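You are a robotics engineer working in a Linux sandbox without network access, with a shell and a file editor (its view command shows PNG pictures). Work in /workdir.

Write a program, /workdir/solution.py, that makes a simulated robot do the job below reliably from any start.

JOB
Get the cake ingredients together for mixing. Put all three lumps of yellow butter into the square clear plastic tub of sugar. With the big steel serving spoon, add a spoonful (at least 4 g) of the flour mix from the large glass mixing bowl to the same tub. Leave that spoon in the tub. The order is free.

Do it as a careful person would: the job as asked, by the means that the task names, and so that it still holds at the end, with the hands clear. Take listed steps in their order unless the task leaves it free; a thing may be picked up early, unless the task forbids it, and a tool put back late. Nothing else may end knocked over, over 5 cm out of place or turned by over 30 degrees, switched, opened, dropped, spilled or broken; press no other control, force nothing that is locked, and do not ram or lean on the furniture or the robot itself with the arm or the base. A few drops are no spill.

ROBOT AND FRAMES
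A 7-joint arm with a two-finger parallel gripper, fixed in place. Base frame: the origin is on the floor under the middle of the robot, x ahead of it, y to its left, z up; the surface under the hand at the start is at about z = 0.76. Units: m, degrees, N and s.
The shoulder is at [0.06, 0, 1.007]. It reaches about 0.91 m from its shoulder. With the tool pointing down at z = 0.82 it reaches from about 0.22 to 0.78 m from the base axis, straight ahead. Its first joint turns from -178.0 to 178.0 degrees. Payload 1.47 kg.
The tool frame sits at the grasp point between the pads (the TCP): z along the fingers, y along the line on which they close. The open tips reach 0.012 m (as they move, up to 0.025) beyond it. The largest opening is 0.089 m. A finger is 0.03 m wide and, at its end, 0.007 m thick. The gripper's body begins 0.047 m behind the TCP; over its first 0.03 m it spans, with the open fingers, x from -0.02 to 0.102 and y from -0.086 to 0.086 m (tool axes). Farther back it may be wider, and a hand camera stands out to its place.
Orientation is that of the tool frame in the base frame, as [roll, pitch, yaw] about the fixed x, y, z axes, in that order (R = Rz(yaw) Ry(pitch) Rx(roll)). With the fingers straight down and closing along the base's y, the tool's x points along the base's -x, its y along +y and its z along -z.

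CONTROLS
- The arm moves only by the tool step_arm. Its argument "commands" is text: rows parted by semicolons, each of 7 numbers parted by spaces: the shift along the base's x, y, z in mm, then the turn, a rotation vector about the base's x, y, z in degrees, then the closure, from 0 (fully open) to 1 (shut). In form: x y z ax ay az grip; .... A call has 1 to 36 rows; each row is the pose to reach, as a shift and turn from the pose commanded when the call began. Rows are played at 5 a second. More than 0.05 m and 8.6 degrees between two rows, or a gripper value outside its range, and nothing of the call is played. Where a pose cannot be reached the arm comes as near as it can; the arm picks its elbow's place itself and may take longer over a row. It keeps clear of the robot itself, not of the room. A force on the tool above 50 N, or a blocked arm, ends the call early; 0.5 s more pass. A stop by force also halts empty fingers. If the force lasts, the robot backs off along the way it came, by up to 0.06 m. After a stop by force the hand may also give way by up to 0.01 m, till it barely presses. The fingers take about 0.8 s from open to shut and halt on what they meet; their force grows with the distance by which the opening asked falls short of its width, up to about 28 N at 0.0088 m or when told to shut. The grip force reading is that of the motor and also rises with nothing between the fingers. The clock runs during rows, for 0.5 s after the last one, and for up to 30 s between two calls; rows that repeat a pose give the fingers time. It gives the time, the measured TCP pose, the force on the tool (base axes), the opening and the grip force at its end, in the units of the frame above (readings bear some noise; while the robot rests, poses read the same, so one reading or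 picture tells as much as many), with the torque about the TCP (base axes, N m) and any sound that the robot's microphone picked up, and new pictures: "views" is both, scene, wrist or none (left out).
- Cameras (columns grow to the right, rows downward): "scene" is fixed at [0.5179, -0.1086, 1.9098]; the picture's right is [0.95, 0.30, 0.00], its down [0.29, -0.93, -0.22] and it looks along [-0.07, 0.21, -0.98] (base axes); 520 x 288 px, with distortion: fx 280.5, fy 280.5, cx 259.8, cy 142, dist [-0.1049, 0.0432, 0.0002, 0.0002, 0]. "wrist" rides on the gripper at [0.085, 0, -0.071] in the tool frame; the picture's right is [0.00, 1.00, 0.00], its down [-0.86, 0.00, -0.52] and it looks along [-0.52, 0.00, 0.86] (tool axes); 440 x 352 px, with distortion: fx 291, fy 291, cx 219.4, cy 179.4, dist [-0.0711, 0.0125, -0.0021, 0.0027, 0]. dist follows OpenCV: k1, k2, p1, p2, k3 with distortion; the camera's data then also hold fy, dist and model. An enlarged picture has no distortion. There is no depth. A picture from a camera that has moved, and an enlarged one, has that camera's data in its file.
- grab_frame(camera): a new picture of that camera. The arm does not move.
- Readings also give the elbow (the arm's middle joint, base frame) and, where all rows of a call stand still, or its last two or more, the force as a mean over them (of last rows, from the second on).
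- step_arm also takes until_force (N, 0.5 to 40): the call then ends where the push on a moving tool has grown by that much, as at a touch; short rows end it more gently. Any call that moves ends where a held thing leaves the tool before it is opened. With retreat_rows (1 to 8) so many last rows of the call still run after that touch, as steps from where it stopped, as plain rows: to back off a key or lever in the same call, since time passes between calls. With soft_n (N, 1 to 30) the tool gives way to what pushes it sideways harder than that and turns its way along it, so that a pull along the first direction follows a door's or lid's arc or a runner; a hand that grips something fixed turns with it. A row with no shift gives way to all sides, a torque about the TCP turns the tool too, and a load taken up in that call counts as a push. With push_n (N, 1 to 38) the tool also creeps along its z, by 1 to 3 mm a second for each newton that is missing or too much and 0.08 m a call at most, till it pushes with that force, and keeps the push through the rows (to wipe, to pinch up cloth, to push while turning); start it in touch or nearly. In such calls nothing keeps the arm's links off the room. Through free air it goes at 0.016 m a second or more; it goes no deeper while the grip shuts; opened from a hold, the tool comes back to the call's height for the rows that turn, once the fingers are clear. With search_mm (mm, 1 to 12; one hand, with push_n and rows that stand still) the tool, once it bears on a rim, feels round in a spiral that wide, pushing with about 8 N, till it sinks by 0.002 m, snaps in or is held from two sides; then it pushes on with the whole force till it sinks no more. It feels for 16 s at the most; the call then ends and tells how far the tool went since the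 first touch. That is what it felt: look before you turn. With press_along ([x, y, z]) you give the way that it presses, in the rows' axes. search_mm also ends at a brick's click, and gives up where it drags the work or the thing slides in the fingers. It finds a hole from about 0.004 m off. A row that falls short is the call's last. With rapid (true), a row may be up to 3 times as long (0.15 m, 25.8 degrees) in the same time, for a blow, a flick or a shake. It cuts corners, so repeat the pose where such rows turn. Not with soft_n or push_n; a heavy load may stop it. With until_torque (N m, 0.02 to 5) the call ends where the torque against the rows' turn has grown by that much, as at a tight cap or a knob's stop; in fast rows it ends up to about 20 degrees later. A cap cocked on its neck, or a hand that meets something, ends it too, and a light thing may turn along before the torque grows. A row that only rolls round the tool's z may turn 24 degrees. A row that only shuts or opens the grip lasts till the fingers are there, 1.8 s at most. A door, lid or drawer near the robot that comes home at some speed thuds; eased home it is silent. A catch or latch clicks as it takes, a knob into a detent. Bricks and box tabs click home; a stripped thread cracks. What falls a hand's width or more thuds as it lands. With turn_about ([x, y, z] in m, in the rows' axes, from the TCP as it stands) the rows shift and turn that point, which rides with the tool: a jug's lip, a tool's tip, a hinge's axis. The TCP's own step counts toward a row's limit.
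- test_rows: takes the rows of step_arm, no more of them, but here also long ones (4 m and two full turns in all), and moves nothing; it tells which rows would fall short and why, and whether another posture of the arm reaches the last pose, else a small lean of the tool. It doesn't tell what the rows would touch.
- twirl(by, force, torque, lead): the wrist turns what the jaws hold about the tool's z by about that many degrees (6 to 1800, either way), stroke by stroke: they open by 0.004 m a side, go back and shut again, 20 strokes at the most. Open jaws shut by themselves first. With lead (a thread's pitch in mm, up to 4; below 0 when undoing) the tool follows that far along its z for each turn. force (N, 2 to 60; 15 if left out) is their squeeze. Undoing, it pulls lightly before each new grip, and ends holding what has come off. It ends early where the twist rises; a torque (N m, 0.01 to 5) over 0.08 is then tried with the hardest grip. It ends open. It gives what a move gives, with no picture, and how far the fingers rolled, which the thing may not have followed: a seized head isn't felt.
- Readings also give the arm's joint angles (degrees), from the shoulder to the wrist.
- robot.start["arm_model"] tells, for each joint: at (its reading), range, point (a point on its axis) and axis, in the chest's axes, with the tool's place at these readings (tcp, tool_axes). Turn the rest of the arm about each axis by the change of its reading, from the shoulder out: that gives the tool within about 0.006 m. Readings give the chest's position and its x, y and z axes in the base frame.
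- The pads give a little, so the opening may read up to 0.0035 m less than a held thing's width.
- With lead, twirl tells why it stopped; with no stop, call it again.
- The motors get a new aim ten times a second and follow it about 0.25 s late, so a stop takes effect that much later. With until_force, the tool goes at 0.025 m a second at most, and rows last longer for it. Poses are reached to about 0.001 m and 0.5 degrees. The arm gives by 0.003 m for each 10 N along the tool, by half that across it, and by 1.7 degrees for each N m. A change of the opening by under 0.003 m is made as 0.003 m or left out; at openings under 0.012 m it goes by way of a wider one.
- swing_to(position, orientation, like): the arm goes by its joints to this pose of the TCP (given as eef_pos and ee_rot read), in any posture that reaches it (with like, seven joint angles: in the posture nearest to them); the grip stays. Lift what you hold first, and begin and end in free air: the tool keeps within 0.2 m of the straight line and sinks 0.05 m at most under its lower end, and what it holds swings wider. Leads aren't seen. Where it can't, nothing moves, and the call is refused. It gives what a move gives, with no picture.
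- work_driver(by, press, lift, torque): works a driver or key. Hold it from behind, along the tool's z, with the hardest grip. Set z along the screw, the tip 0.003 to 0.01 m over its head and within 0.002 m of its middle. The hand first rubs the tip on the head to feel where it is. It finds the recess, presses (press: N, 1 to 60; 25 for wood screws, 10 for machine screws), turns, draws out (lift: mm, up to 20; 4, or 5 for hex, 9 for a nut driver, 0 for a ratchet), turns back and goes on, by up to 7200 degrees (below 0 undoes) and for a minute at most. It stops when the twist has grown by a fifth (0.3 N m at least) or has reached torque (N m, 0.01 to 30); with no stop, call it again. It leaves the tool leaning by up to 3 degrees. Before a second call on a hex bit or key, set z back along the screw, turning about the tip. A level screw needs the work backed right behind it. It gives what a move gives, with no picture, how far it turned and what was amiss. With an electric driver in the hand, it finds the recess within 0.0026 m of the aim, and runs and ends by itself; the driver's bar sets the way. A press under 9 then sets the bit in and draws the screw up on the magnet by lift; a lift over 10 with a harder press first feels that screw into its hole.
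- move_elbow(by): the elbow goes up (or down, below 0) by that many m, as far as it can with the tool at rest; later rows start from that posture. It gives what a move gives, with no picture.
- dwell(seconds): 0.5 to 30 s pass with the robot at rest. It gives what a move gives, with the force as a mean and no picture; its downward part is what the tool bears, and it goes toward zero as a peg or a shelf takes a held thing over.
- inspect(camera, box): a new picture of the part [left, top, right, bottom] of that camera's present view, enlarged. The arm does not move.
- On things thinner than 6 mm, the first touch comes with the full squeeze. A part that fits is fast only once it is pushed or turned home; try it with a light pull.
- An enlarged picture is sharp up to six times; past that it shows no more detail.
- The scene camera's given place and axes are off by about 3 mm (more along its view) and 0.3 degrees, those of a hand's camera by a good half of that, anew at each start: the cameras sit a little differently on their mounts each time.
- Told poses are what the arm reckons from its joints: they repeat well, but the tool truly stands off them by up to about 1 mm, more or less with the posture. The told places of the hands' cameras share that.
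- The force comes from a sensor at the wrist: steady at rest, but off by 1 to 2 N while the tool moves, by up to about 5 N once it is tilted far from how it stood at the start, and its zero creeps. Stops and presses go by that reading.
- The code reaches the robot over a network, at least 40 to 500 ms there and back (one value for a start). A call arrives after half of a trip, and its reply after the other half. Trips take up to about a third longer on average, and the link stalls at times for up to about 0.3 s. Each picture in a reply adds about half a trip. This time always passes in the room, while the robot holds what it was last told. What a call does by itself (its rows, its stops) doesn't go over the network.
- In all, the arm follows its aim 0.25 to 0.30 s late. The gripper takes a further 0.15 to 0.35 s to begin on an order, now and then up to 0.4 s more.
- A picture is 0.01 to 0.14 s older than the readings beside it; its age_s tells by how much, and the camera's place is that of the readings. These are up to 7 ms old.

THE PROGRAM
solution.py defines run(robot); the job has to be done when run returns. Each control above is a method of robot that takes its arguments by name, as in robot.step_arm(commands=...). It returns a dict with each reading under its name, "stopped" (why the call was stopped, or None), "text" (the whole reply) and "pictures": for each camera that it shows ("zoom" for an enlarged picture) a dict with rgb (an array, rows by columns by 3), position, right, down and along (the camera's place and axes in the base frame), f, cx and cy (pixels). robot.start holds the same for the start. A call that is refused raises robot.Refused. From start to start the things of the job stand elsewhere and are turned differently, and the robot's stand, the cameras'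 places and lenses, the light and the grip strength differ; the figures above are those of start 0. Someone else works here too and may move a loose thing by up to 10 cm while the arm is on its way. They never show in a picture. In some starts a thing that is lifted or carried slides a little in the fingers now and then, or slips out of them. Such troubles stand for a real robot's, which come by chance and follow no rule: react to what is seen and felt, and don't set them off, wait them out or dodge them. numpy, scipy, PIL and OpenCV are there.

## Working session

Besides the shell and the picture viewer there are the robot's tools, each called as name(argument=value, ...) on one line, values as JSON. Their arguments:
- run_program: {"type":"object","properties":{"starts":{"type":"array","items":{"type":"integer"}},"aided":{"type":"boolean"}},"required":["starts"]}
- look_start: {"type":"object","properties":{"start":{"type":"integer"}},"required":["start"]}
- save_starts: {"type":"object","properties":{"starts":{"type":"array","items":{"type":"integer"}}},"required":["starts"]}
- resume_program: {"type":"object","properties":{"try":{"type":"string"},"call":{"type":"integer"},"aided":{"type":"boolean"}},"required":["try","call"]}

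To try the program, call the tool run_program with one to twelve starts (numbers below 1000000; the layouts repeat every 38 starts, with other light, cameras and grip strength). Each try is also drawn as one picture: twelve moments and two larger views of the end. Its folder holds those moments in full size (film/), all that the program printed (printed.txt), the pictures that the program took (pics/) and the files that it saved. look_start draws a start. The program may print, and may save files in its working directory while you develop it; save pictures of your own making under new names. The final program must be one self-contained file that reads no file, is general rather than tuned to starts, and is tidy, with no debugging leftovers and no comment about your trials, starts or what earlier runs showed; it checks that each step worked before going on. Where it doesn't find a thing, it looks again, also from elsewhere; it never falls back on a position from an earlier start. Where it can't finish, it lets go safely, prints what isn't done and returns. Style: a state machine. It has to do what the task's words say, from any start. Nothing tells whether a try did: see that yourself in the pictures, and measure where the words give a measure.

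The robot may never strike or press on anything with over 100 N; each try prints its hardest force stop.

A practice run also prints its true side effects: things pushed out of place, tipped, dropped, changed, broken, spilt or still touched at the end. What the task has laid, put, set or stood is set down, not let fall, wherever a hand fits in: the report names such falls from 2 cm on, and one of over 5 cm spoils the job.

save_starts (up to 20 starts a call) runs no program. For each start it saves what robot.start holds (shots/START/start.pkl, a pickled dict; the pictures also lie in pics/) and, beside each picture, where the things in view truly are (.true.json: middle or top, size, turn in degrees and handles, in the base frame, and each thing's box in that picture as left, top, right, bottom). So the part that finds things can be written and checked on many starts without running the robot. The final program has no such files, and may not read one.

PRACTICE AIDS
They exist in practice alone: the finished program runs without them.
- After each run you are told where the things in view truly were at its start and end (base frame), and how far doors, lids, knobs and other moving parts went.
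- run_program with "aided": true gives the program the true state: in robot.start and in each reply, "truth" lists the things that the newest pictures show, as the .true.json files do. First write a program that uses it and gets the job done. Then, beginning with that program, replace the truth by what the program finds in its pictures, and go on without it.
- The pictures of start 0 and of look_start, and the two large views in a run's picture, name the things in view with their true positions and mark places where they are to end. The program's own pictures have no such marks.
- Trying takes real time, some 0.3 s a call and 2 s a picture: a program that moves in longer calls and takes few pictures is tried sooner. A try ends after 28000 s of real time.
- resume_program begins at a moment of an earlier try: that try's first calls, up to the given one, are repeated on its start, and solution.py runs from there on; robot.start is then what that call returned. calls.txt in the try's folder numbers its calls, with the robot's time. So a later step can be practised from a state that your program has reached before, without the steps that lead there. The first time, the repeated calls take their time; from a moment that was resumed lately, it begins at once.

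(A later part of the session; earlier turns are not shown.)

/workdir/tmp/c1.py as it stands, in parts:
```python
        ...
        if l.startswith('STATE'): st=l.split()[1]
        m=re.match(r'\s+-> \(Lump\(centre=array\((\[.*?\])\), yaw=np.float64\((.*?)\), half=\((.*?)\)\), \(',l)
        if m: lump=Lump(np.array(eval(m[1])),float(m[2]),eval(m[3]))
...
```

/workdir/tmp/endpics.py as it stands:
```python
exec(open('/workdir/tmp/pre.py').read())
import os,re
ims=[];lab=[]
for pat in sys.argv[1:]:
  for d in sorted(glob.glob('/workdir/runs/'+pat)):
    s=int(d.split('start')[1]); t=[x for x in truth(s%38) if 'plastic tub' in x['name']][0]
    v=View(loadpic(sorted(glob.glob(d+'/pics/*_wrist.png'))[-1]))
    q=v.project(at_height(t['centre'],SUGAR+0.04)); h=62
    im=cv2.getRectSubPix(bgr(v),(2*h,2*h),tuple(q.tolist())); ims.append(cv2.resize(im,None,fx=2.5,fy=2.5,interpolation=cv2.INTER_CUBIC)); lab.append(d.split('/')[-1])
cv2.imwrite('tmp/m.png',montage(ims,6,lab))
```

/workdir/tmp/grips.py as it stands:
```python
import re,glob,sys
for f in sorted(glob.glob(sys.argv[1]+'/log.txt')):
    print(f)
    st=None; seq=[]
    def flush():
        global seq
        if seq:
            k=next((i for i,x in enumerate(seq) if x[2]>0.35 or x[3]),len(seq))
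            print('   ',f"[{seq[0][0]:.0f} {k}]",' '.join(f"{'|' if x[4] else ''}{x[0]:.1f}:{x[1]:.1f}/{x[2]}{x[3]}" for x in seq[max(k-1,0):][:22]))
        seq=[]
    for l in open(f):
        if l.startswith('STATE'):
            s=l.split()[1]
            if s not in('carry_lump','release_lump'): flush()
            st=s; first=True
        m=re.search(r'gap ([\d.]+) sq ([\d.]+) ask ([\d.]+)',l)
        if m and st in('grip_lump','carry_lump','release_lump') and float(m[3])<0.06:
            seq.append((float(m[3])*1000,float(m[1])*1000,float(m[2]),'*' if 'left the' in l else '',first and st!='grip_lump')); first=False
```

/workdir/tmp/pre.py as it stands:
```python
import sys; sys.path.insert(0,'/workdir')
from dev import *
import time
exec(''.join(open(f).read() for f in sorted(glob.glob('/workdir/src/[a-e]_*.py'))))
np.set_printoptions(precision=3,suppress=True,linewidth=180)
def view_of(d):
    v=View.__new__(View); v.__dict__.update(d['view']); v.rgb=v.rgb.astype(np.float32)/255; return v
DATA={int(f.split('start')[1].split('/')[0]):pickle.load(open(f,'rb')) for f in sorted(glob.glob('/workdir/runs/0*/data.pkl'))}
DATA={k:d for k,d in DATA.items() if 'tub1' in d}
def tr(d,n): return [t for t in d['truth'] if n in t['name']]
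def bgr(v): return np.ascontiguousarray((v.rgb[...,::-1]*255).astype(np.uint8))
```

run_program(starts=[117,118,119,120,121,122,123,124,125,126,127,128], aided=true)

```text
start 117: the program ran to its end; ended at 688 s after 252 calls; force stops 0; side effects: none; picture: runs/030_start117/film.png
truly, at the start (base frame, m): butter piece middle [0.565, 0.407, 0.784], turned 69.0 degrees; clear plastic tub middle [0.555, 0.093, 0.831], turned 40.0 degrees; butter piece middle [0.49, 0.414, 0.789], turned 73.0 degrees; butter piece middle [0.621, 0.222, 0.782], turned -11.0 degrees; steel serving spoon middle [0.702, -0.11, 0.833], turned -173.0 degrees; large glass mixing bowl middle [0.654, -0.117, 0.813], turned -90.0 degrees
truly, at the end (base frame, m): butter piece middle [0.524, 0.101, 0.801], turned -14.0 degrees; clear plastic tub middle [0.554, 0.092, 0.831], turned 40.0 degrees; butter piece middle [0.57, 0.089, 0.804], turned 87.0 degrees; butter piece middle [0.554, 0.058, 0.798], turned 34.0 degrees; steel serving spoon middle [0.551, 0.06, 0.865], turned 82.0 degrees; large glass mixing bowl middle [0.654, -0.117, 0.813], turned -90.0 degrees; salt mill plunger middle [0.718, 0.3, 0.878], slid to -0.0 (shut 0.0, open 0.016); baking powder lid middle [0.793, -0.051, 0.857], turned -105.0 degrees; steel salt mill middle [0.718, 0.3, 0.812], turned -90.0 degrees; white baking powder tub middle [0.793, -0.051, 0.81], turned -105.0 degrees; strawberry middle [0.776, 0.21, 0.781], turned 8.0 degrees; gold butter wrapper middle [0.798, 0.051, 0.788], turned -112.0 degrees; strawberry middle [0.797, 0.178, 0.78], turned -134.0 degrees; strawberry middle [0.817, 0.164, 0.788], turned -168.0 degrees; strawberry middle [0.794, 0.228, 0.784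], turned 71.0 degrees; strawberry middle [0.814, 0.199, 0.784], turned -62.0 degrees
truly, parts that move: salt mill plunger slides from 0 (shut) to 16 (open) mm: -0 at the start, -0 to -0 on the way, -0 at the end; kitchen scale tare button slides from 0 (shut) to 2 (open) mm: -0 at the start, -0 to -0 on the way, -0 at the end
carry_lump: the held thing slipped out of the fingers
grip_lump: the lump is not between the fingers
size_up_lump: no lump lies where one was expected
grip_lump: the lump is not between the fingers
grip_lump: the fingers met something on their way round the lump
Done: the butter, a spoonful of flour and the spoon are in the tub.

start 118: the program ran to its end; ended at 309 s after 144 calls; force stops 0; side effects: none; picture: runs/030_start118/film.png
truly, at the start (base frame, m): butter piece middle [0.583, 0.294, 0.784], turned 139.0 degrees; clear plastic tub middle [0.472, 0.168, 0.831], turned 78.0 degrees; butter piece middle [0.505, 0.64, 0.789], turned 1.0 degrees; butter piece middle [0.629, 0.406, 0.782], turned -102.0 degrees; steel serving spoon middle [0.702, -0.06, 0.833], turned -173.0 degrees; large glass mixing bowl middle [0.654, -0.067, 0.813], turned -90.0 degrees
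truly, at the end (base frame, m): butter piece middle [0.459, 0.188, 0.797], turned 128.0 degrees; clear plastic tub middle [0.473, 0.167, 0.831], turned 77.0 degrees; butter piece middle [0.478, 0.139, 0.794], turned -134.0 degrees; butter piece middle [0.507, 0.191, 0.802], turned -91.0 degrees; steel serving spoon middle [0.503, 0.186, 0.872], turned -148.0 degrees; large glass mixing bowl middle [0.654, -0.067, 0.813], turned -90.0 degrees; salt mill plunger middle [0.718, 0.351, 0.878], slid to -0.0 (shut 0.0, open 0.016); steel salt mill middle [0.718, 0.351, 0.812], turned -90.0 degrees; baking powder lid middle [0.794, 0.002, 0.857], turned -105.0 degrees
truly, parts that move: salt mill plunger slides from 0 (shut) to 16 (open) mm: -0 at the start, -0 to -0 on the way, -0 at the end; kitchen scale tare button slides from 0 (shut) to 2 (open) mm: -0 at the start, -0 to -0 on the way, -0 at the end
Done: the butter, a spoonful of flour and the spoon are in the tub.

start 119: the program ran to its end; ended at 295 s after 140 calls; force stops 0; side effects: none; picture: runs/030_start119/film.png
truly, at the start (base frame, m): butter piece middle [0.671, 0.375, 0.784], turned -32.0 degrees; clear plastic tub middle [0.531, 0.201, 0.831], turned -45.0 degrees; butter piece middle [0.729, 0.296, 0.789], turned -2.0 degrees; butter piece middle [0.585, 0.582, 0.782], turned 121.0 degrees; steel serving spoon middle [0.752, -0.01, 0.833], turned -173.0 degrees; large glass mixing bowl middle [0.704, -0.017, 0.813], turned -90.0 degrees
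truly, at the end (base frame, m): butter piece middle [0.533, 0.229, 0.816], turned -161.0 degrees; clear plastic tub middle [0.532, 0.201, 0.831], turned -44.0 degrees; butter piece middle [0.561, 0.197, 0.79], turned -1.0 degrees; butter piece middle [0.509, 0.203, 0.794], turned 52.0 degrees; steel serving spoon middle [0.532, 0.235, 0.868], turned -90.0 degrees; large glass mixing bowl middle [0.704, -0.017, 0.813], turned -90.0 degrees; steel salt mill middle [0.768, 0.4, 0.812], turned -90.0 degrees; baking powder lid middle [0.844, 0.052, 0.857], turned -105.0 degrees
truly, parts that move: salt mill plunger slides from 0 (shut) to 16 (open) mm: -0 at the start, -0 to -0 on the way, -0 at the end
Done: the butter, a spoonful of flour and the spoon are in the tub.

start 120: the program ran to its end; ended at 327 s after 142 calls; force stops 0; side effects: none; picture: runs/030_start120/film.png
truly, at the start (base frame, m): butter piece middle [0.275, 0.17, 0.784], turned 104.0 degrees; clear plastic tub middle [0.532, -0.023, 0.831], turned 73.0 degrees; butter piece middle [0.641, 0.013, 0.789], turned -4.0 degrees; butter piece middle [0.764, 0.285, 0.782], turned -143.0 degrees; steel serving spoon middle [0.702, -0.26, 0.833], turned -173.0 degrees; large glass mixing bowl middle [0.654, -0.267, 0.813], turned -90.0 degrees
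truly, at the end (base frame, m): butter piece middle [0.544, -0.02, 0.786], turned 111.0 degrees; clear plastic tub middle [0.531, -0.023, 0.831], turned 73.0 degrees; butter piece middle [0.503, -0.04, 0.808], turned 32.0 degrees; butter piece middle [0.519, 0.003, 0.802], turned 157.0 degrees; steel serving spoon middle [0.516, 0.004, 0.865], turned -62.0 degrees; large glass mixing bowl middle [0.654, -0.267, 0.813], turned -90.0 degrees; salt mill plunger middle [0.718, 0.15, 0.878], slid to -0.0 (shut 0.0, open 0.016); steel salt mill middle [0.718, 0.15, 0.812], turned -90.0 degrees; baking powder lid middle [0.794, -0.198, 0.857], turned -105.0 degrees; strawberry middle [0.776, 0.06, 0.781], turned 8.0 degrees; strawberry middle [0.797, 0.028, 0.78], turned -134.0 degrees; strawberry middle [0.794, 0.078, 0.784], turned 71.0 degrees; strawberry middle [0.78, 0.104, 0.781], turned 33.0 degrees; strawberry middle [0.817, 0.014, 0.788], turned -168.0 degrees; strawberry middle [0.806, 0.101, 0.797], turned -40.0 degrees; strawberry middle [0.814, 0.049, 0.784], turned -62.0 degrees
truly, parts that move: salt mill plunger slides from 0 (shut) to 16 (open) mm: -0 at the start, -0 to -0 on the way, -0 at the end
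Done: the butter, a spoonful of flour and the spoon are in the tub.

start 121: the program ran to its end; ended at 296 s after 133 calls; force stops 0; side effects: none; picture: runs/030_start121/film.png
truly, at the start (base frame, m): butter piece middle [0.363, 0.347, 0.784], turned -140.0 degrees; clear plastic tub middle [0.505, 0.09, 0.831], turned 122.0 degrees; butter piece middle [0.672, 0.166, 0.789], turned 75.0 degrees; butter piece middle [0.51, 0.285, 0.782], turned 70.0 degrees; steel serving spoon middle [0.702, -0.11, 0.833], turned -173.0 degrees; large glass mixing bowl middle [0.654, -0.117, 0.813], turned -90.0 degrees; salt mill plunger middle [0.718, 0.3, 0.878], slid to -0.0 (shut 0.0, open 0.016); baking powder lid middle [0.794, -0.048, 0.857], turned -105.0 degrees
truly, at the end (base frame, m): butter piece middle [0.53, 0.111, 0.794], turned -160.0 degrees; clear plastic tub middle [0.505, 0.09, 0.831], turned 121.0 degrees; butter piece middle [0.488, 0.077, 0.793], turned 75.0 degrees; butter piece middle [0.492, 0.12, 0.815], turned 63.0 degrees; steel serving spoon middle [0.511, 0.126, 0.874], turned -100.0 degrees; large glass mixing bowl middle [0.654, -0.117, 0.813], turned -90.0 degrees; salt mill plunger middle [0.718, 0.3, 0.878], slid to -0.0 (shut 0.0, open 0.016); baking powder lid middle [0.794, -0.048, 0.857], turned -105.0 degrees; steel salt mill middle [0.718, 0.3, 0.812], turned -90.0 degrees; strawberry middle [0.776, 0.21, 0.781], turned 8.0 degrees; white baking powder tub middle [0.794, -0.048, 0.81], turned -105.0 degrees
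truly, parts that move: salt mill plunger slides from 0 (shut) to 16 (open) mm: -0 at the start, -0 to -0 on the way, -0 at the end
Done: the butter, a spoonful of flour and the spoon are in the tub.

start 122: the program ran to its end; ended at 301 s after 145 calls; force stops 0; side effects: none; picture: runs/030_start122/film.png
truly, at the start (base frame, m): butter piece middle [0.292, 0.365, 0.784], turned 159.0 degrees; clear plastic tub middle [0.454, 0.218, 0.831], turned 80.0 degrees; butter piece middle [0.56, 0.374, 0.789], turned 45.0 degrees; butter piece middle [0.661, 0.196, 0.782], turned -45.0 degrees; steel serving spoon middle [0.702, -0.06, 0.833], turned -173.0 degrees; large glass mixing bowl middle [0.654, -0.067, 0.813], turned -90.0 degrees
truly, at the end (base frame, m): butter piece middle [0.441, 0.203, 0.79], turned -34.0 degrees; clear plastic tub middle [0.455, 0.219, 0.831], turned 80.0 degrees; butter piece middle [0.47, 0.228, 0.799], turned 44.0 degrees; butter piece middle [0.428, 0.221, 0.821], turned -101.0 degrees; steel serving spoon middle [0.435, 0.245, 0.868], turned -54.0 degrees; large glass mixing bowl middle [0.654, -0.067, 0.813], turned -90.0 degrees; salt mill plunger middle [0.718, 0.35, 0.878], slid to -0.0 (shut 0.0, open 0.016); steel salt mill middle [0.718, 0.35, 0.812], turned -90.0 degrees
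truly, parts that move: salt mill plunger slides from 0 (shut) to 16 (open) mm: -0 at the start, -0 to -0 on the way, -0 at the end
Done: the butter, a spoonful of flour and the spoon are in the tub.

start 123: the program ran to its end; ended at 319 s after 140 calls; force stops 0; side effects: none; picture: runs/030_start123/film.png
truly, at the start (base frame, m): butter piece middle [0.444, 0.213, 0.784], turned -1.0 degrees; clear plastic tub middle [0.468, 0.009, 0.831], turned 27.0 degrees; butter piece middle [0.328, 0.234, 0.789], turned -58.0 degrees; butter piece middle [0.595, 0.233, 0.782], turned -125.0 degrees; steel serving spoon middle [0.702, -0.26, 0.833], turned -173.0 degrees; large glass mixing bowl middle [0.654, -0.267, 0.813], turned -90.0 degrees
truly, at the end (base frame, m): butter piece middle [0.458, -0.014, 0.803], turned 78.0 degrees; clear plastic tub middle [0.468, 0.009, 0.831], turned 27.0 degrees; butter piece middle [0.495, 0.011, 0.802], turned -117.0 degrees; butter piece middle [0.442, 0.021, 0.798], turned 173.0 degrees; steel serving spoon middle [0.46, -0.023, 0.87], turned 76.0 degrees; large glass mixing bowl middle [0.654, -0.267, 0.813], turned -90.0 degrees; salt mill plunger middle [0.718, 0.15, 0.878], slid to -0.0 (shut 0.0, open 0.016); steel salt mill middle [0.718, 0.15, 0.812], turned -90.0 degrees
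truly, parts that move: salt mill plunger slides from 0 (shut) to 16 (open) mm: -0 at the start, -0 to -0 on the way, -0 at the end
Done: the butter, a spoonful of flour and the spoon are in the tub.

start 124: the program ran to its end; ended at 313 s after 142 calls; force stops 0; side effects: none; picture: runs/030_start124/film.png
truly, at the start (base frame, m): butter piece middle [0.529, 0.471, 0.784], turned 84.0 degrees; clear plastic tub middle [0.492, 0.192, 0.831], turned -125.0 degrees; butter piece middle [0.691, 0.305, 0.789], turned 103.0 degrees; butter piece middle [0.712, 0.499, 0.782], turned -33.0 degrees; steel serving spoon middle [0.752, -0.01, 0.833], turned -173.0 degrees; large glass mixing bowl middle [0.704, -0.017, 0.813], turned -90.0 degrees
truly, at the end (base frame, m): butter piece middle [0.477, 0.219, 0.79], turned -43.0 degrees; clear plastic tub middle [0.491, 0.192, 0.831], turned -125.0 degrees; butter piece middle [0.497, 0.166, 0.795], turned 120.0 degrees; butter piece middle [0.463, 0.186, 0.81], turned -81.0 degrees; steel serving spoon middle [0.498, 0.154, 0.874], turned 96.0 degrees; large glass mixing bowl middle [0.704, -0.017, 0.813], turned -90.0 degrees
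truly, parts that move: salt mill plunger slides from 0 (shut) to 16 (open) mm: -0 at the start, -0 to -0 on the way, -0 at the end
Done: the butter, a spoonful of flour and the spoon are in the tub.

start 125: the program ran to its end; ended at 354 s after 162 calls; force stops 0; side effects: none; picture: runs/030_start125/film.png
truly, at the start (base frame, m): butter piece middle [0.391, 0.332, 0.784], turned 57.0 degrees; clear plastic tub middle [0.598, 0.282, 0.831], turned -103.0 degrees; butter piece middle [0.36, 0.519, 0.789], turned -142.0 degrees; butter piece middle [0.698, 0.501, 0.782], turned 3.0 degrees; steel serving spoon middle [0.702, -0.06, 0.833], turned -173.0 degrees; large glass mixing bowl middle [0.654, -0.067, 0.813], turned -90.0 degrees
truly, at the end (base frame, m): butter piece middle [0.629, 0.294, 0.794], turned 124.0 degrees; clear plastic tub middle [0.598, 0.282, 0.831], turned -103.0 degrees; butter piece middle [0.576, 0.291, 0.795], turned -51.0 degrees; butter piece middle [0.609, 0.247, 0.798], turned 46.0 degrees; steel serving spoon middle [0.617, 0.248, 0.877], turned 120.0 degrees; large glass mixing bowl middle [0.654, -0.067, 0.813], turned -90.0 degrees; salt mill plunger middle [0.718, 0.35, 0.878], slid to -0.0 (shut 0.0, open 0.016); steel salt mill middle [0.718, 0.35, 0.812], turned -90.0 degrees; strawberry middle [0.807, 0.301, 0.797], turned -40.0 degrees; strawberry middle [0.776, 0.26, 0.781], turned 8.0 degrees; strawberry middle [0.78, 0.304, 0.781], turned 33.0 degrees; strawberry middle [0.794, 0.278, 0.784], turned 71.0 degrees; strawberry middle [0.827, 0.275, 0.804], turned 44.0 degrees; strawberry middle [0.797, 0.228, 0.78], turned -134.0 degrees; strawberry middle [0.814, 0.249, 0.784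], turned -62.0 degrees; strawberry middle [0.841, 0.305, 0.805], turned 156.0 degrees
truly, parts that move: salt mill plunger slides from 0 (shut) to 16 (open) mm: -0 at the start, -0 to -0 on the way, -0 at the end
Done: the butter, a spoonful of flour and the spoon are in the tub.

start 126: the program ran to its end; ended at 327 s after 160 calls; force stops 0; side effects: none; picture: runs/030_start126/film.png
truly, at the start (base frame, m): butter piece middle [0.58, 0.41, 0.784], turned -69.0 degrees; clear plastic tub middle [0.6, 0.102, 0.831], turned 146.0 degrees; butter piece middle [0.351, 0.356, 0.789], turned 1.0 degrees; butter piece middle [0.442, 0.144, 0.782], turned -35.0 degrees; steel serving spoon middle [0.702, -0.11, 0.833], turned -173.0 degrees; large glass mixing bowl middle [0.654, -0.117, 0.813], turned -90.0 degrees
truly, at the end (base frame, m): butter piece middle [0.593, 0.129, 0.791], turned 143.0 degrees; clear plastic tub middle [0.601, 0.101, 0.831], turned 146.0 degrees; butter piece middle [0.605, 0.081, 0.804], turned -167.0 degrees; butter piece middle [0.635, 0.105, 0.802], turned -94.0 degrees; steel serving spoon middle [0.633, 0.108, 0.867], turned -165.0 degrees; large glass mixing bowl middle [0.654, -0.117, 0.813], turned -90.0 degrees; salt mill plunger middle [0.718, 0.3, 0.878], slid to -0.0 (shut 0.0, open 0.016); baking powder lid middle [0.794, -0.048, 0.857], turned -105.0 degrees; steel salt mill middle [0.718, 0.3, 0.812], turned -90.0 degrees; strawberry middle [0.776, 0.21, 0.781], turned 8.0 degrees; strawberry middle [0.797, 0.178, 0.78], turned -134.0 degrees; strawberry middle [0.817, 0.164, 0.788], turned -168.0 degrees; white baking powder tub middle [0.794, -0.048, 0.81], turned -105.0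 degrees; gold butter wrapper middle [0.798, 0.051, 0.788], turned -112.0 degrees; strawberry middle [0.794, 0.228, 0.784], turned 71.0 degrees; strawberry middle [0.814, 0.199, 0.784], turned -62.0 degrees
truly, parts that move: salt mill plunger slides from 0 (shut) to 16 (open) mm: -0 at the start, -0 to -0 on the way, -0 at the end
grip_lump: the lump is not between the fingers
Done: the butter, a spoonful of flour and the spoon are in the tub.

start 127: the program ran to its end; ended at 346 s after 157 calls; force stops 0; side effects: none; picture: runs/030_start127/film.png
truly, at the start (base frame, m): butter piece middle [0.473, 0.265, 0.784], turned 78.0 degrees; clear plastic tub middle [0.588, 0.134, 0.831], turned -11.0 degrees; butter piece middle [0.654, 0.342, 0.789], turned 81.0 degrees; butter piece middle [0.584, 0.249, 0.782], turned -118.0 degrees; steel serving spoon middle [0.702, -0.11, 0.833], turned -173.0 degrees; large glass mixing bowl middle [0.654, -0.117, 0.813], turned -90.0 degrees
truly, at the end (base frame, m): butter piece middle [0.579, 0.16, 0.794], turned 115.0 degrees; clear plastic tub middle [0.588, 0.133, 0.831], turned -11.0 degrees; butter piece middle [0.575, 0.114, 0.808], turned 18.0 degrees; butter piece middle [0.612, 0.143, 0.81], turned -162.0 degrees; steel serving spoon middle [0.569, 0.16, 0.869], turned -55.0 degrees; large glass mixing bowl middle [0.654, -0.117, 0.813], turned -90.0 degrees; salt mill plunger middle [0.718, 0.3, 0.878], slid to -0.0 (shut 0.0, open 0.016); steel salt mill middle [0.718, 0.3, 0.812], turned -90.0 degrees; baking powder lid middle [0.794, -0.048, 0.857], turned -105.0 degrees; strawberry middle [0.776, 0.21, 0.781], turned 8.0 degrees; strawberry middle [0.797, 0.178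, 0.78], turned -134.0 degrees; strawberry middle [0.817, 0.164, 0.788], turned -168.0 degrees; strawberry middle [0.794, 0.228, 0.784], turned 71.0 degrees; strawberry middle [0.807, 0.251, 0.797], turned -40.0 degrees; strawberry middle [0.78, 0.254, 0.781], turned 33.0 degrees; strawberry middle [0.827, 0.225, 0.804], turned 44.0 degrees
truly, parts that move: salt mill plunger slides from 0 (shut) to 16 (open) mm: -0 at the start, -0 to -0 on the way, -0 at the end
grip_lump: the lump is not between the fingers
Done: the butter, a spoonful of flour and the spoon are in the tub.

start 128: the program ran to its end; ended at 300 s after 141 calls; force stops 0; side effects: none; picture: runs/030_start128/film.png
truly, at the start (base frame, m): butter piece middle [0.438, 0.429, 0.784], turned -94.0 degrees; clear plastic tub middle [0.535, 0.126, 0.831], turned 33.0 degrees; butter piece middle [0.722, 0.387, 0.789], turned -130.0 degrees; butter piece middle [0.753, 0.044, 0.782], turned -70.0 degrees; steel serving spoon middle [0.752, -0.11, 0.833], turned -173.0 degrees; large glass mixing bowl middle [0.704, -0.117, 0.813], turned -90.0 degrees
truly, at the end (base frame, m): butter piece middle [0.541, 0.154, 0.808], turned 70.0 degrees; clear plastic tub middle [0.536, 0.126, 0.831], turned 34.0 degrees; butter piece middle [0.562, 0.124, 0.793], turned 139.0 degrees; butter piece middle [0.51, 0.126, 0.793], turned 33.0 degrees; steel serving spoon middle [0.543, 0.16, 0.87], turned -102.0 degrees; large glass mixing bowl middle [0.704, -0.117, 0.813], turned -90.0 degrees; steel salt mill middle [0.768, 0.3, 0.812], turned -90.0 degrees; baking powder lid middle [0.844, -0.048, 0.857], turned -105.0 degrees; strawberry middle [0.826, 0.21, 0.781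], turned 8.0 degrees
truly, parts that move: salt mill plunger slides from 0 (shut) to 16 (open) mm: -0 at the start, -0 to -0 on the way, -0 at the end
Done: the butter, a spoonful of flour and the spoon are in the tub.
```

```bash
cd /workdir; python tmp/grips.py 'runs/030*' | cut -c1-190; python tmp/endpics.py '030*'
```

```text
runs/030_start117/log.txt
    [48 22] 37.3:37.6/0.2 36.8:37.3/0.8 32.5:35.3/7.8 32.5:35.3/7.6 32.5:35.3/7.9 |32.5:35.3/7.0 |32.5:35.3/7.9 32.5:35.3/8.0 46.3:46.1/0.0 46.3:46.1/0.0
    [45 16] 37.6:37.6/0.0 37.1:36.7/1.3 33.1:35.6/5.8 31.6:35.3/8.3 31.6:35.3/8.6 31.6:35.3/8.4 |31.6:34.4/7.3 |31.6:34.4/8.0 31.6:34.4/7.5 45.4:44.8/0.0 45.4:44.8/0.0
    [47 2] 46.3:46.8/0.0 45.8:45.5/0.8 41.5:41.6/0.4 41.0:40.9/1.0 36.8:39.2/5.4 35.2:38.9/7.6 35.2:38.9/8.4 35.2:38.9/8.2 |35.2:35.3/0.0*
    [43 0] 43.1:43.2/0.7 38.8:41.6/4.7 36.7:40.9/7.4 36.8:40.9/7.8 36.8:40.9/7.6 |36.8:40.9/8.2 |36.8:40.9/7.4 36.8:40.9/8.3 51.9:52.0/0.1 51.9:52.0/0.1
runs/030_start118/log.txt
    [47 13] 41.0:41.2/0.0 40.5:40.9/1.3 36.5:39.1/4.8 34.5:38.3/8.8 34.5:38.3/8.8 34.5:38.3/8.1 |34.5:38.3/8.7 |34.5:38.3/8.4 34.5:38.3/7.8 49.3:49.6/0.1 49.3:49.6/0.0
    [44 17] 36.3:36.5/0.0 35.8:36.5/0.7 31.5:34.5/6.2 31.5:34.5/6.5 31.5:34.5/6.4 |31.5:34.5/5.8 |31.5:34.5/6.3 31.5:34.5/5.9 45.5:45.2/0.1 45.5:45.2/0.1
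    [51 19] 42.3:42.3/0.1 41.8:42.0/0.9 37.6:40.3/5.4 35.9:40.0/7.0 36.0:38.3/4.9 36.0:38.3/4.9 |36.0:38.3/4.9 |36.0:38.3/4.2 36.0:38.3/4.7 49.3:48.7/0.1 49.3:48.7/0.0
runs/030_start119/log.txt
    [49 22] 38.7:39.2/0.0 38.2:38.3/0.5 33.7:36.0/8.2 33.7:36.0/8.8 33.7:36.0/7.8 |33.7:35.6/4.4 |33.7:35.6/3.8 33.7:35.3/2.7 46.3:45.5/0.1 46.3:46.1/0.0
    [60 12] 54.2:54.4/0.1 53.7:53.6/0.4 53.2:53.6/0.7 48.9:50.8/7.2 48.8:50.8/7.3 48.8:50.8/7.1 |48.8:50.8/7.5 |48.8:50.8/7.9 48.8:50.8/7.1
    [45 10] 40.9:40.9/0.0 40.4:40.9/0.6 36.0:38.3/6.5 36.1:38.3/6.6 36.1:38.3/5.7 |36.1:38.0/6.0 |36.1:38.0/5.1 36.1:38.0/5.7 49.0:48.4/0.1 49.0:48.4/0.0
runs/030_start120/log.txt
    [46 15] 39.5:39.9/0.0 39.0:39.3/1.1 34.9:37.6/8.3 34.9:37.6/8.1 34.9:37.6/7.5 |34.9:37.6/7.5 |34.9:37.6/7.4 34.9:37.6/8.2 48.6:49.1/0.2 48.6:49.1/0.0
    [60 15] 52.8:52.9/0.3 52.3:52.4/0.6 47.9:50.0/6.4 47.9:50.0/6.6 47.9:50.0/6.7 |47.9:50.0/6.7 |47.9:50.0/6.3 47.9:50.0/6.9
    [43 13] 37.4:36.7/0.0 36.9:36.7/0.4 36.4:36.7/0.0 35.9:36.4/0.4 35.4:36.0/1.8 31.7:34.8/7.3 31.7:34.8/6.6 31.7:34.8/6.9 |31.7:34.8/6.1 |31.7:34.8/6.3 31.7:34.8/6.7 45.8:46.1/0.0 45.8:46.
runs/030_start121/log.txt
    [46 16] 38.3:38.7/0.1 37.8:38.1/0.5 33.3:35.5/7.8 33.3:35.5/7.0 33.3:35.2/6.3 |33.3:34.9/5.2 |33.3:34.9/5.7 33.3:34.9/4.9 45.9:45.4/0.1 45.9:45.4/0.0
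    [60 12] 38.3:38.4/0.1 37.8:37.8/0.6 33.4:35.5/6.1 33.5:35.5/6.6 33.5:35.5/6.2 |33.5:35.5/5.8 |33.5:35.5/5.9 33.5:35.5/6.4 46.5:46.1/0.0 46.5:46.1/0.0
    [48 14] 41.5:41.6/0.1 41.0:40.6/0.7 36.6:38.7/6.4 36.7:38.7/6.7 36.7:38.7/6.6 |36.7:38.4/5.2 |36.7:37.8/4.2 36.7:37.8/4.3 48.8:48.3/0.0 48.8:48.3/0.0
runs/030_start122/log.txt
    [48 22] 37.0:37.2/0.1 36.5:36.9/1.3 32.5:35.2/6.4 32.5:35.2/6.4 32.5:35.2/7.0 |32.5:35.2/6.6 |32.5:35.2/7.0 32.5:35.2/6.9 46.2:46.4/0.0 46.2:46.4/0.0
    [60 10] 55.3:55.7/0.0 54.9:54.7/0.8 50.6:52.4/4.9 48.6:51.7/8.0* 48.7:51.1/9.3 48.7:51.1/9.6 |48.7:51.1/9.9 |48.7:51.1/9.0 48.7:51.1/8.8
    [49 17] 41.1:41.2/0.3 40.6:40.9/1.7 36.9:39.1/7.0 36.9:39.1/7.0 36.9:39.1/7.5 |36.9:39.1/6.7 |36.9:39.1/7.0 36.9:39.1/6.9 50.1:49.6/0.2 50.1:49.6/0.1
runs/030_start123/log.txt
    [45 10] 40.3:40.3/0.1 39.8:39.7/0.4 39.3:39.7/0.1 38.8:38.4/0.1 38.3:38.4/0.1 37.8:38.1/0.1 37.3:37.8/0.0 36.8:37.1/0.2 36.3:37.1/0.7 32.0:35.2/6.8 32.0:35.2/6.7 32.0:35.2/6.9 |32.0:34.9
    [45 8] 41.4:41.6/0.1 40.9:40.3/0.4 40.4:40.3/0.1 39.9:39.7/0.3 39.4:39.7/0.0 38.9:39.0/0.0 38.4:38.4/0.1 37.9:38.1/0.0 37.4:37.1/0.2 36.9:37.1/0.1 36.4:36.5/0.0 35.9:35.8/0.5 31.4:34.6/7
    [46 9] 41.5:41.9/0.1 41.0:40.6/0.7 36.7:44.2/1.3* 32.7:35.8/8.2 32.7:35.8/8.5 32.7:35.8/8.0 |32.7:35.8/7.8 |32.7:35.8/7.6 32.7:35.8/8.6 46.8:47.4/0.0 46.8:47.4/0.1
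runs/030_start124/log.txt
    [43 15] 36.4:36.5/0.0 35.9:35.5/0.5 31.4:33.6/6.9 31.4:33.6/7.5 31.4:33.6/7.0 |31.4:33.6/7.2 |31.4:33.6/7.5 31.4:33.6/7.4 44.6:44.5/0.1 44.6:44.1/0.1
    [46 18] 37.7:38.0/0.0 37.2:37.6/1.1 33.1:35.5/7.4 33.1:35.5/7.7 33.1:35.5/7.3 |33.1:35.5/7.5 |33.1:35.5/7.1 33.1:35.5/7.4 46.5:46.0/0.0 46.5:46.0/0.1
    [47 12] 41.9:42.0/0.2 41.4:41.2/0.5 36.9:39.1/5.8 35.5:38.0/13.9* 38.7:39.5/2.3 35.2:38.0/8.9 35.3:38.0/9.2 35.3:38.0/9.3 |35.3:38.4/7.6 |35.3:38.4/7.8 35.3:37.6/6.0 48.6:49.2/0.0 48.6:4
runs/030_start125/log.txt
    [44 16] 36.0:36.5/0.0 35.5:36.0/2.0 31.9:34.1/8.5 32.0:34.1/8.3 32.0:34.1/8.1 |32.0:34.1/8.2 |32.0:34.1/8.1 32.0:34.1/7.6 45.1:44.9/0.2 45.1:44.9/0.1
    [44 15] 37.2:37.9/0.2 36.7:37.7/2.0 33.1:36.0/9.3 33.1:36.0/8.7 33.1:36.0/8.6 |33.1:35.5/8.1 |33.1:35.5/7.9 33.1:35.5/7.9 46.5:46.8/0.0 46.5:46.8/0.0
    [46 21] 35.5:35.5/0.3 35.0:35.5/1.3 31.0:34.1/6.9 31.1:34.1/7.1 31.1:34.1/6.8 |31.1:33.1/5.0 |31.1:33.1/4.7 31.1:33.1/5.2 44.1:44.4/0.1 44.1:44.4/0.0
runs/030_start126/log.txt
    [45 17] 37.3:37.5/0.1 36.8:37.3/1.3 32.8:35.7/7.7 32.9:35.7/7.7 32.9:35.7/7.0 |32.9:35.7/7.4 |32.9:35.7/8.0 32.9:35.7/7.3 46.7:46.7/0.2 46.7:46.7/0.1
    [49 13] 43.4:43.7/0.1 42.9:42.3/0.5 38.4:40.5/4.3 36.2:39.6/10.2 36.1:38.9/8.5 36.1:38.9/8.7 |36.1:38.9/8.4 |36.1:38.9/8.7 36.1:38.9/9.3 49.9:49.9/0.1 49.9:49.9/0.0
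    [47 23] 36.0:36.1/0.3 35.5:35.7/0.7 31.2:33.6/9.5 31.2:33.6/9.6 31.2:33.6/9.8 |31.2:33.6/9.7 |31.2:33.6/9.7 31.2:33.6/9.5 44.6:45.3/0.1 44.6:45.3/0.0
runs/030_start127/log.txt
    [48 16] 40.6:40.8/0.1 40.1:40.3/1.3 36.1:38.9/5.0 34.2:37.9/8.5 34.2:37.9/8.4 34.2:37.9/8.0 |34.2:37.9/8.1 |34.2:37.9/7.8 34.2:37.9/7.5 48.9:49.2/0.1 48.9:49.2/0.1
    [46 17] 38.1:37.9/0.0 37.6:37.7/0.9 33.3:36.0/6.4 33.3:36.0/6.1 33.3:36.0/6.5 |33.3:36.0/5.8 |33.3:36.0/6.0 33.3:36.0/6.2 47.0:46.8/0.1 47.0:46.8/0.1
    [43 15] 36.2:36.5/0.1 35.7:36.5/0.6 31.3:34.3/6.9 31.3:34.3/6.3 31.3:34.3/7.4 |31.3:34.3/7.0 |31.3:34.3/6.7 31.3:34.3/6.8 45.3:45.1/0.0 45.3:45.1/0.1
runs/030_start128/log.txt
    [46 23] 35.5:36.0/0.0 35.0:35.2/1.5 31.1:34.0/6.1 31.2:34.0/6.0 31.2:34.0/6.4 |31.2:34.0/5.3 |31.2:34.0/5.6 31.2:34.0/5.1 45.0:45.2/0.0 45.0:45.2/0.2
    [59 8] 55.5:55.9/0.0 55.0:55.3/0.6 50.6:52.4/2.8 47.5:50.8/8.6 47.5:50.8/8.8 47.5:50.8/8.6 |47.5:50.8/8.9 |47.5:50.8/8.7 47.5:50.8/8.4
    [45 15] 37.6:37.6/0.1 37.1:37.6/0.5 32.6:35.5/6.6 32.6:35.5/6.4 32.6:35.5/7.0 |32.6:35.5/7.0 |32.6:35.5/6.6 32.6:35.5/6.9 46.5:46.1/0.1 46.5:46.1/0.0
```

```bash
cd /workdir; grep -n "STATE\|!!\| T \|>>" runs/030_start117/log.txt | uniq -f1 | cut -c1-210 | sed 's/| spoon.*//' | awk '!(/ T /&&last==substr($0,index($0," T "))){print} / T /{last=substr($0,index($0," T "))}' | head -80
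```

```text
1:STATE survey cpu 1.3
5:     T piece [0.565, 0.407, 0.784] y69.0 t0 | tub [0.555, 0.093, 0.831] y40.0 t0 | piece [0.49, 0.414, 0.789] y73.0 t0 | piece [0.621, 0.222, 0.782] y-11.0 t0 
13:STATE size_up_lump cpu 4.3
19:STATE grip_lump cpu 7.9
51:STATE carry_lump cpu 8.1
54:     T piece [0.565, 0.407, 0.784] y69.0 t0 | tub [0.555, 0.093, 0.831] y40.0 t0 | piece [0.564, 0.092, 0.988] y81.0 t10 | piece [0.621, 0.222, 0.782] y-11.0 t0 
56:STATE release_lump cpu 10.7
62:     T piece [0.565, 0.407, 0.784] y69.0 t0 | tub [0.555, 0.093, 0.831] y40.0 t0 | piece [0.568, 0.095, 0.806] y87.0 t2 | piece [0.621, 0.222, 0.782] y-11.0 t0 
64:STATE survey cpu 11.6
68:     T piece [0.565, 0.407, 0.784] y69.0 t0 | tub [0.555, 0.093, 0.831] y40.0 t0 | piece [0.568, 0.095, 0.805] y87.0 t2 | piece [0.621, 0.222, 0.782] y-11.0 t0 
74:STATE size_up_lump cpu 14.0
80:STATE grip_lump cpu 17.5
107:STATE carry_lump cpu 17.7
110:     T piece [0.531, 0.093, 0.982] y-5.0 t25 | tub [0.555, 0.093, 0.831] y40.0 t0 | piece [0.568, 0.095, 0.805] y87.0 t2 | piece [0.621, 0.222, 0.782] y-11.0 t0 
112:STATE release_lump cpu 20.4
118:     T piece [0.523, 0.101, 0.804] y-13.0 t5 | tub [0.555, 0.093, 0.831] y40.0 t0 | piece [0.57, 0.093, 0.805] y88.0 t2 | piece [0.621, 0.222, 0.782] y-11.0 t0 
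120:STATE survey cpu 21.2
130:STATE size_up_lump cpu 23.3
136:STATE grip_lump cpu 25.9
140:     T piece [0.523, 0.101, 0.803] y-13.0 t5 | tub [0.555, 0.093, 0.831] y40.0 t0 | piece [0.57, 0.093, 0.805] y88.0 t2 | piece [0.621, 0.222, 0.782] y-11.0 t0 
151:STATE carry_lump cpu 26.0
153:     >> heard: thud
154:!! carry_lump: the held thing slipped out of the fingers
155:STATE recover cpu 27.6
159:STATE survey cpu 27.7
163:     T piece [0.524, 0.101, 0.803] y-13.0 t7 | tub [0.554, 0.093, 0.831] y40.0 t0 | piece [0.57, 0.092, 0.805] y88.0 t2 | piece [0.57, 0.185, 0.776] y-166.0 t109 
167:STATE search cpu 29.7
181:STATE size_up_lump cpu 45.1
187:STATE grip_lump cpu 48.4
191:     T piece [0.524, 0.101, 0.803] y-13.0 t8 | tub [0.554, 0.093, 0.831] y40.0 t0 | piece [0.57, 0.092, 0.805] y88.0 t2 | piece [0.57, 0.185, 0.776] y-166.0 t109 
193:!! grip_lump: the lump is not between the fingers
194:STATE recover cpu 48.6
199:STATE survey cpu 48.6
203:     T piece [0.524, 0.101, 0.803] y-13.0 t8 | tub [0.554, 0.093, 0.831] y40.0 t0 | piece [0.57, 0.092, 0.805] y89.0 t3 | piece [0.57, 0.185, 0.776] y-166.0 t109 
207:STATE search cpu 50.6
224:STATE size_up_lump cpu 69.3
229:!! size_up_lump: no lump lies where one was expected
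230:STATE recover cpu 70.4
234:STATE survey cpu 70.4
242:STATE search cpu 72.5
259:STATE size_up_lump cpu 89.2
264:STATE grip_lump cpu 92.1
270:!! grip_lump: the lump is not between the fingers
271:STATE recover cpu 92.2
276:STATE survey cpu 92.3
280:     T piece [0.524, 0.101, 0.802] y-13.0 t9 | tub [0.554, 0.093, 0.831] y40.0 t0 | piece [0.57, 0.092, 0.805] y89.0 t3 | piece [0.57, 0.185, 0.776] y-166.0 t109 
284:STATE search cpu 94.4
301:STATE size_up_lump cpu 113.3
306:STATE grip_lump cpu 117.0
310:!! grip_lump: the fingers met something on their way round the lump
311:STATE recover cpu 117.1
316:STATE survey cpu 117.2
320:     T piece [0.525, 0.101, 0.802] y-13.0 t9 | tub [0.554, 0.093, 0.831] y40.0 t0 | piece [0.57, 0.092, 0.804] y89.0 t3 | piece [0.57, 0.185, 0.776] y-166.0 t109 
324:STATE search cpu 119.6
341:STATE size_up_lump cpu 136.6
347:STATE grip_lump cpu 139.5
351:     T piece [0.525, 0.101, 0.802] y-13.0 t9 | tub [0.554, 0.093, 0.831] y40.0 t0 | piece [0.57, 0.092, 0.804] y89.0 t4 | piece [0.57, 0.185, 0.776] y-166.0 t109 
358:STATE carry_lump cpu 139.7
361:     T piece [0.525, 0.102, 0.802] y-13.0 t10 | tub [0.554, 0.093, 0.831] y40.0 t0 | piece [0.57, 0.091, 0.804] y89.0 t5 | piece [0.554, 0.081, 0.972] y17.0 t132 
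363:STATE release_lump cpu 141.9
369:     T piece [0.525, 0.102, 0.802] y-14.0 t11 | tub [0.554, 0.092, 0.831] y40.0 t0 | piece [0.57, 0.091, 0.804] y88.0 t6 | piece [0.555, 0.059, 0.799] y27.0 t83 
371:STATE survey cpu 142.8
375:     T piece [0.525, 0.102, 0.802] y-14.0 t11 | tub [0.554, 0.092, 0.831] y40.0 t0 | piece [0.57, 0.091, 0.804] y88.0 t6 | piece [0.555, 0.059, 0.799] y29.0 t84 
379:STATE size_up_spoon cpu 145.0
385:STATE grip_spoon cpu 146.0
390:STATE scoop cpu 146.1
393:     T piece [0.526, 0.102, 0.802] y-14.0 t11 | tub [0.554, 0.092, 0.831] y40.0 t0 | piece [0.57, 0.09, 0.804] y88.0 t6 | piece [0.555, 0.059, 0.799] y31.0 t84 
396:STATE level_spoon cpu 146.4
402:STATE carry_spoon cpu 146.9
408:STATE pour cpu 148.1
412:     T piece [0.526, 0.102, 0.802] y-14.0 t11 | tub [0.554, 0.092, 0.831] y40.0 t0 | piece [0.57, 0.09, 0.804] y88.0 t6 | piece [0.555, 0.058, 0.798] y32.0 t84 
415:STATE leave_spoon cpu 148.5
423:STATE check cpu 149.7
426:     T piece [0.524, 0.101, 0.801] y-14.0 t8 | tub [0.554, 0.092, 0.831] y40.0 t0 | piece [0.57, 0.089, 0.804] y87.0 t8 | piece [0.554, 0.058, 0.798] y34.0 t84 
428:!! Done: the butter, a spoonful of flour and the spoon are in the tub.
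```

```bash
cd /workdir; sed -n '159,357p' runs/030_start117/log.txt | grep -v " T " | grep -v "step_arm.*ask 0.0[5-9]" | cut -c1-420 | sed 's/np.float64//g' | grep -v "grab_frame\|dwell\|swing_to\|inspect"
```

```text
STATE survey cpu 27.7
  108 step_arm t241.6 p[0.2429, -0.3782, 1.1004] rot[179.9, -10.0, -64.2] F[0.1, 0.5, 0.2] gap 0.0464 sq 0.1 ask 0.0463 q[-30, -22, -28, 117, -12, 73, 10] 
   -> (Tub(centre=array([0.555, 0.092, 0.902]), yaw=(39.93485231147136)), array([ 0.653, -0.117,  0.866]), None, 115)
STATE search cpu 29.7
  112 step_arm t253.6 p[0.0175, 0.4176, 1.0998] rot[-179.8, -10.2, 95.9] F[-0.3, 0.0, 0.3] gap 0.0464 sq 0.2 ask 0.0463 q[40, -29, 43, 117, 23, 76, -19] 
  116 step_arm t262.5 p[0.2364, 0.6981, 1.1051] rot[179.7, -19.9, 76.3] F[-0.2, -0.3, 0.1] gap 0.0464 sq 0.0 ask 0.0463 q[77, 42, -2, 40, 2, 78, -1] 
  118 step_arm t272.2 p[0.562, 0.5162, 1.1058] rot[179.8, -19.8, 46.1] F[-0.2, -0.1, 0.0] gap 0.0464 sq 0.1 ask 0.0463 q[49, 43, -7, 39, 5, 78, -2] 
   -> 
STATE size_up_lump cpu 45.1
   -> (Lump(centre=array([0.573, 0.19 , 0.786]), yaw=(2.7076846413361317), half=((0.01976734855834457), (0.024535705439771224), (0.026498561874952923))), Grip(pose=Pose(p=array([0.573, 0.19 , 0.794]), heading=(77.70768464133613), lean=(-30.0)), entry=Pose(p=array([0.583, 0.237, 0.926]), heading=(77.70768464133613), lean=(-30.0)), width=np
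STATE grip_lump cpu 48.4
!! grip_lump: the lump is not between the fingers
STATE recover cpu 48.6
   -> 
STATE survey cpu 48.6
   -> (Tub(centre=array([0.555, 0.092, 0.902]), yaw=(40.260412237536826)), array([ 0.653, -0.117,  0.866]), None, 116)
STATE search cpu 50.6
   -> 
STATE size_up_lump cpu 69.3
!! size_up_lump: no lump lies where one was expected
STATE recover cpu 70.4
   -> 
STATE survey cpu 70.4
   -> (Tub(centre=array([0.555, 0.092, 0.902]), yaw=(40.174848413801826)), array([ 0.653, -0.117,  0.866]), None, 115)
STATE search cpu 72.5
   -> 
STATE size_up_lump cpu 89.2
   -> (Lump(centre=array([0.571, 0.193, 0.786]), yaw=(7.50798387377069), half=((0.021319994605308357), (0.023861547675686035), (0.02577047148974092))), Grip(pose=Pose(p=array([0.571, 0.193, 0.794]), heading=(82.50798387377068), lean=(-30.0)), entry=Pose(p=array([0.577, 0.24 , 0.926]), heading=(82.50798387377068), lean=(-30.0)), width=np.f
STATE grip_lump cpu 92.1
!! grip_lump: the lump is not between the fingers
STATE recover cpu 92.2
   -> 
STATE survey cpu 92.3
   -> (Tub(centre=array([0.555, 0.092, 0.902]), yaw=(40.17764215500482)), array([ 0.653, -0.117,  0.866]), None, 117)
STATE search cpu 94.4
   -> 
STATE size_up_lump cpu 113.3
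   -> (Lump(centre=array([0.793, 0.028, 0.792]), yaw=(62.677507597751344), half=((0.007428497554421382), (0.029219368604784465), (0.03155691809316723))), Grip(pose=Pose(p=array([0.793, 0.028, 0.791]), heading=(62.677507597751344), lean=(15.0)), entry=Pose(p=array([0.793, 0.028, 0.846]), heading=(62.677507597751344), lean=(15.0)), width=np
STATE grip_lump cpu 117.0
!! grip_lump: the fingers met something on their way round the lump
STATE recover cpu 117.1
   -> 
STATE survey cpu 117.2
   -> (Tub(centre=array([0.555, 0.092, 0.902]), yaw=(40.16046312730049)), array([ 0.653, -0.117,  0.866]), None, 118)
STATE search cpu 119.6
   -> 
STATE size_up_lump cpu 136.6
   -> (Lump(centre=array([0.573, 0.185, 0.785]), yaw=(77.49791140022764), half=((0.023000562064938546), (0.018069973696745418), (0.024840607030133632))), Grip(pose=Pose(p=array([0.573, 0.185, 0.793]), heading=(257.4979114002276), lean=(15.0)), entry=Pose(p=array([0.584, 0.231, 0.925]), heading=(257.4979114002276), lean=(15.0)), width=np.f
STATE grip_lump cpu 139.5
  214 step_arm t587.6 p[0.5731, 0.1846, 0.793] rot[179.8, -15.2, -102.6] F[-0.2, 0.6, 1.1] gap 0.0432 sq 0.7 ask 0.0431 q[45, 36, -24, 100, 2, 56, 125] 
  215 step_arm t588.9 p[0.5731, 0.1846, 0.7932] rot[179.8, -15.2, -102.6] F[-0.2, 0.6, 1.5] gap 0.0416 sq 4.7 ask 0.0388 q[45, 36, -24, 100, 2, 56, 125] 
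  216 step_arm t590.3 p[0.5731, 0.1846, 0.7933] rot[179.8, -15.2, -102.6] F[-0.1, 0.7, 1.3] gap 0.0409 sq 7.4 ask 0.0367 q[45, 36, -24, 100, 2, 56, 125] 
  217 step_arm t592.2 p[0.5738, 0.1837, 0.8013] rot[179.8, -15.2, -102.6] F[-0.3, 0.4, 0.5] gap 0.0409 sq 7.8 ask 0.0368 q[45, 35, -24, 100, 2, 57, 125] 
  218 step_arm t595.4 p[0.5842, 0.2309, 0.9246] rot[179.8, -15.2, -102.6] F[-0.3, 0.5, 0.7] gap 0.0409 sq 7.6 ask 0.0368 q[46, 32, -25, 82, 1, 78, 127] 
   -> 
```

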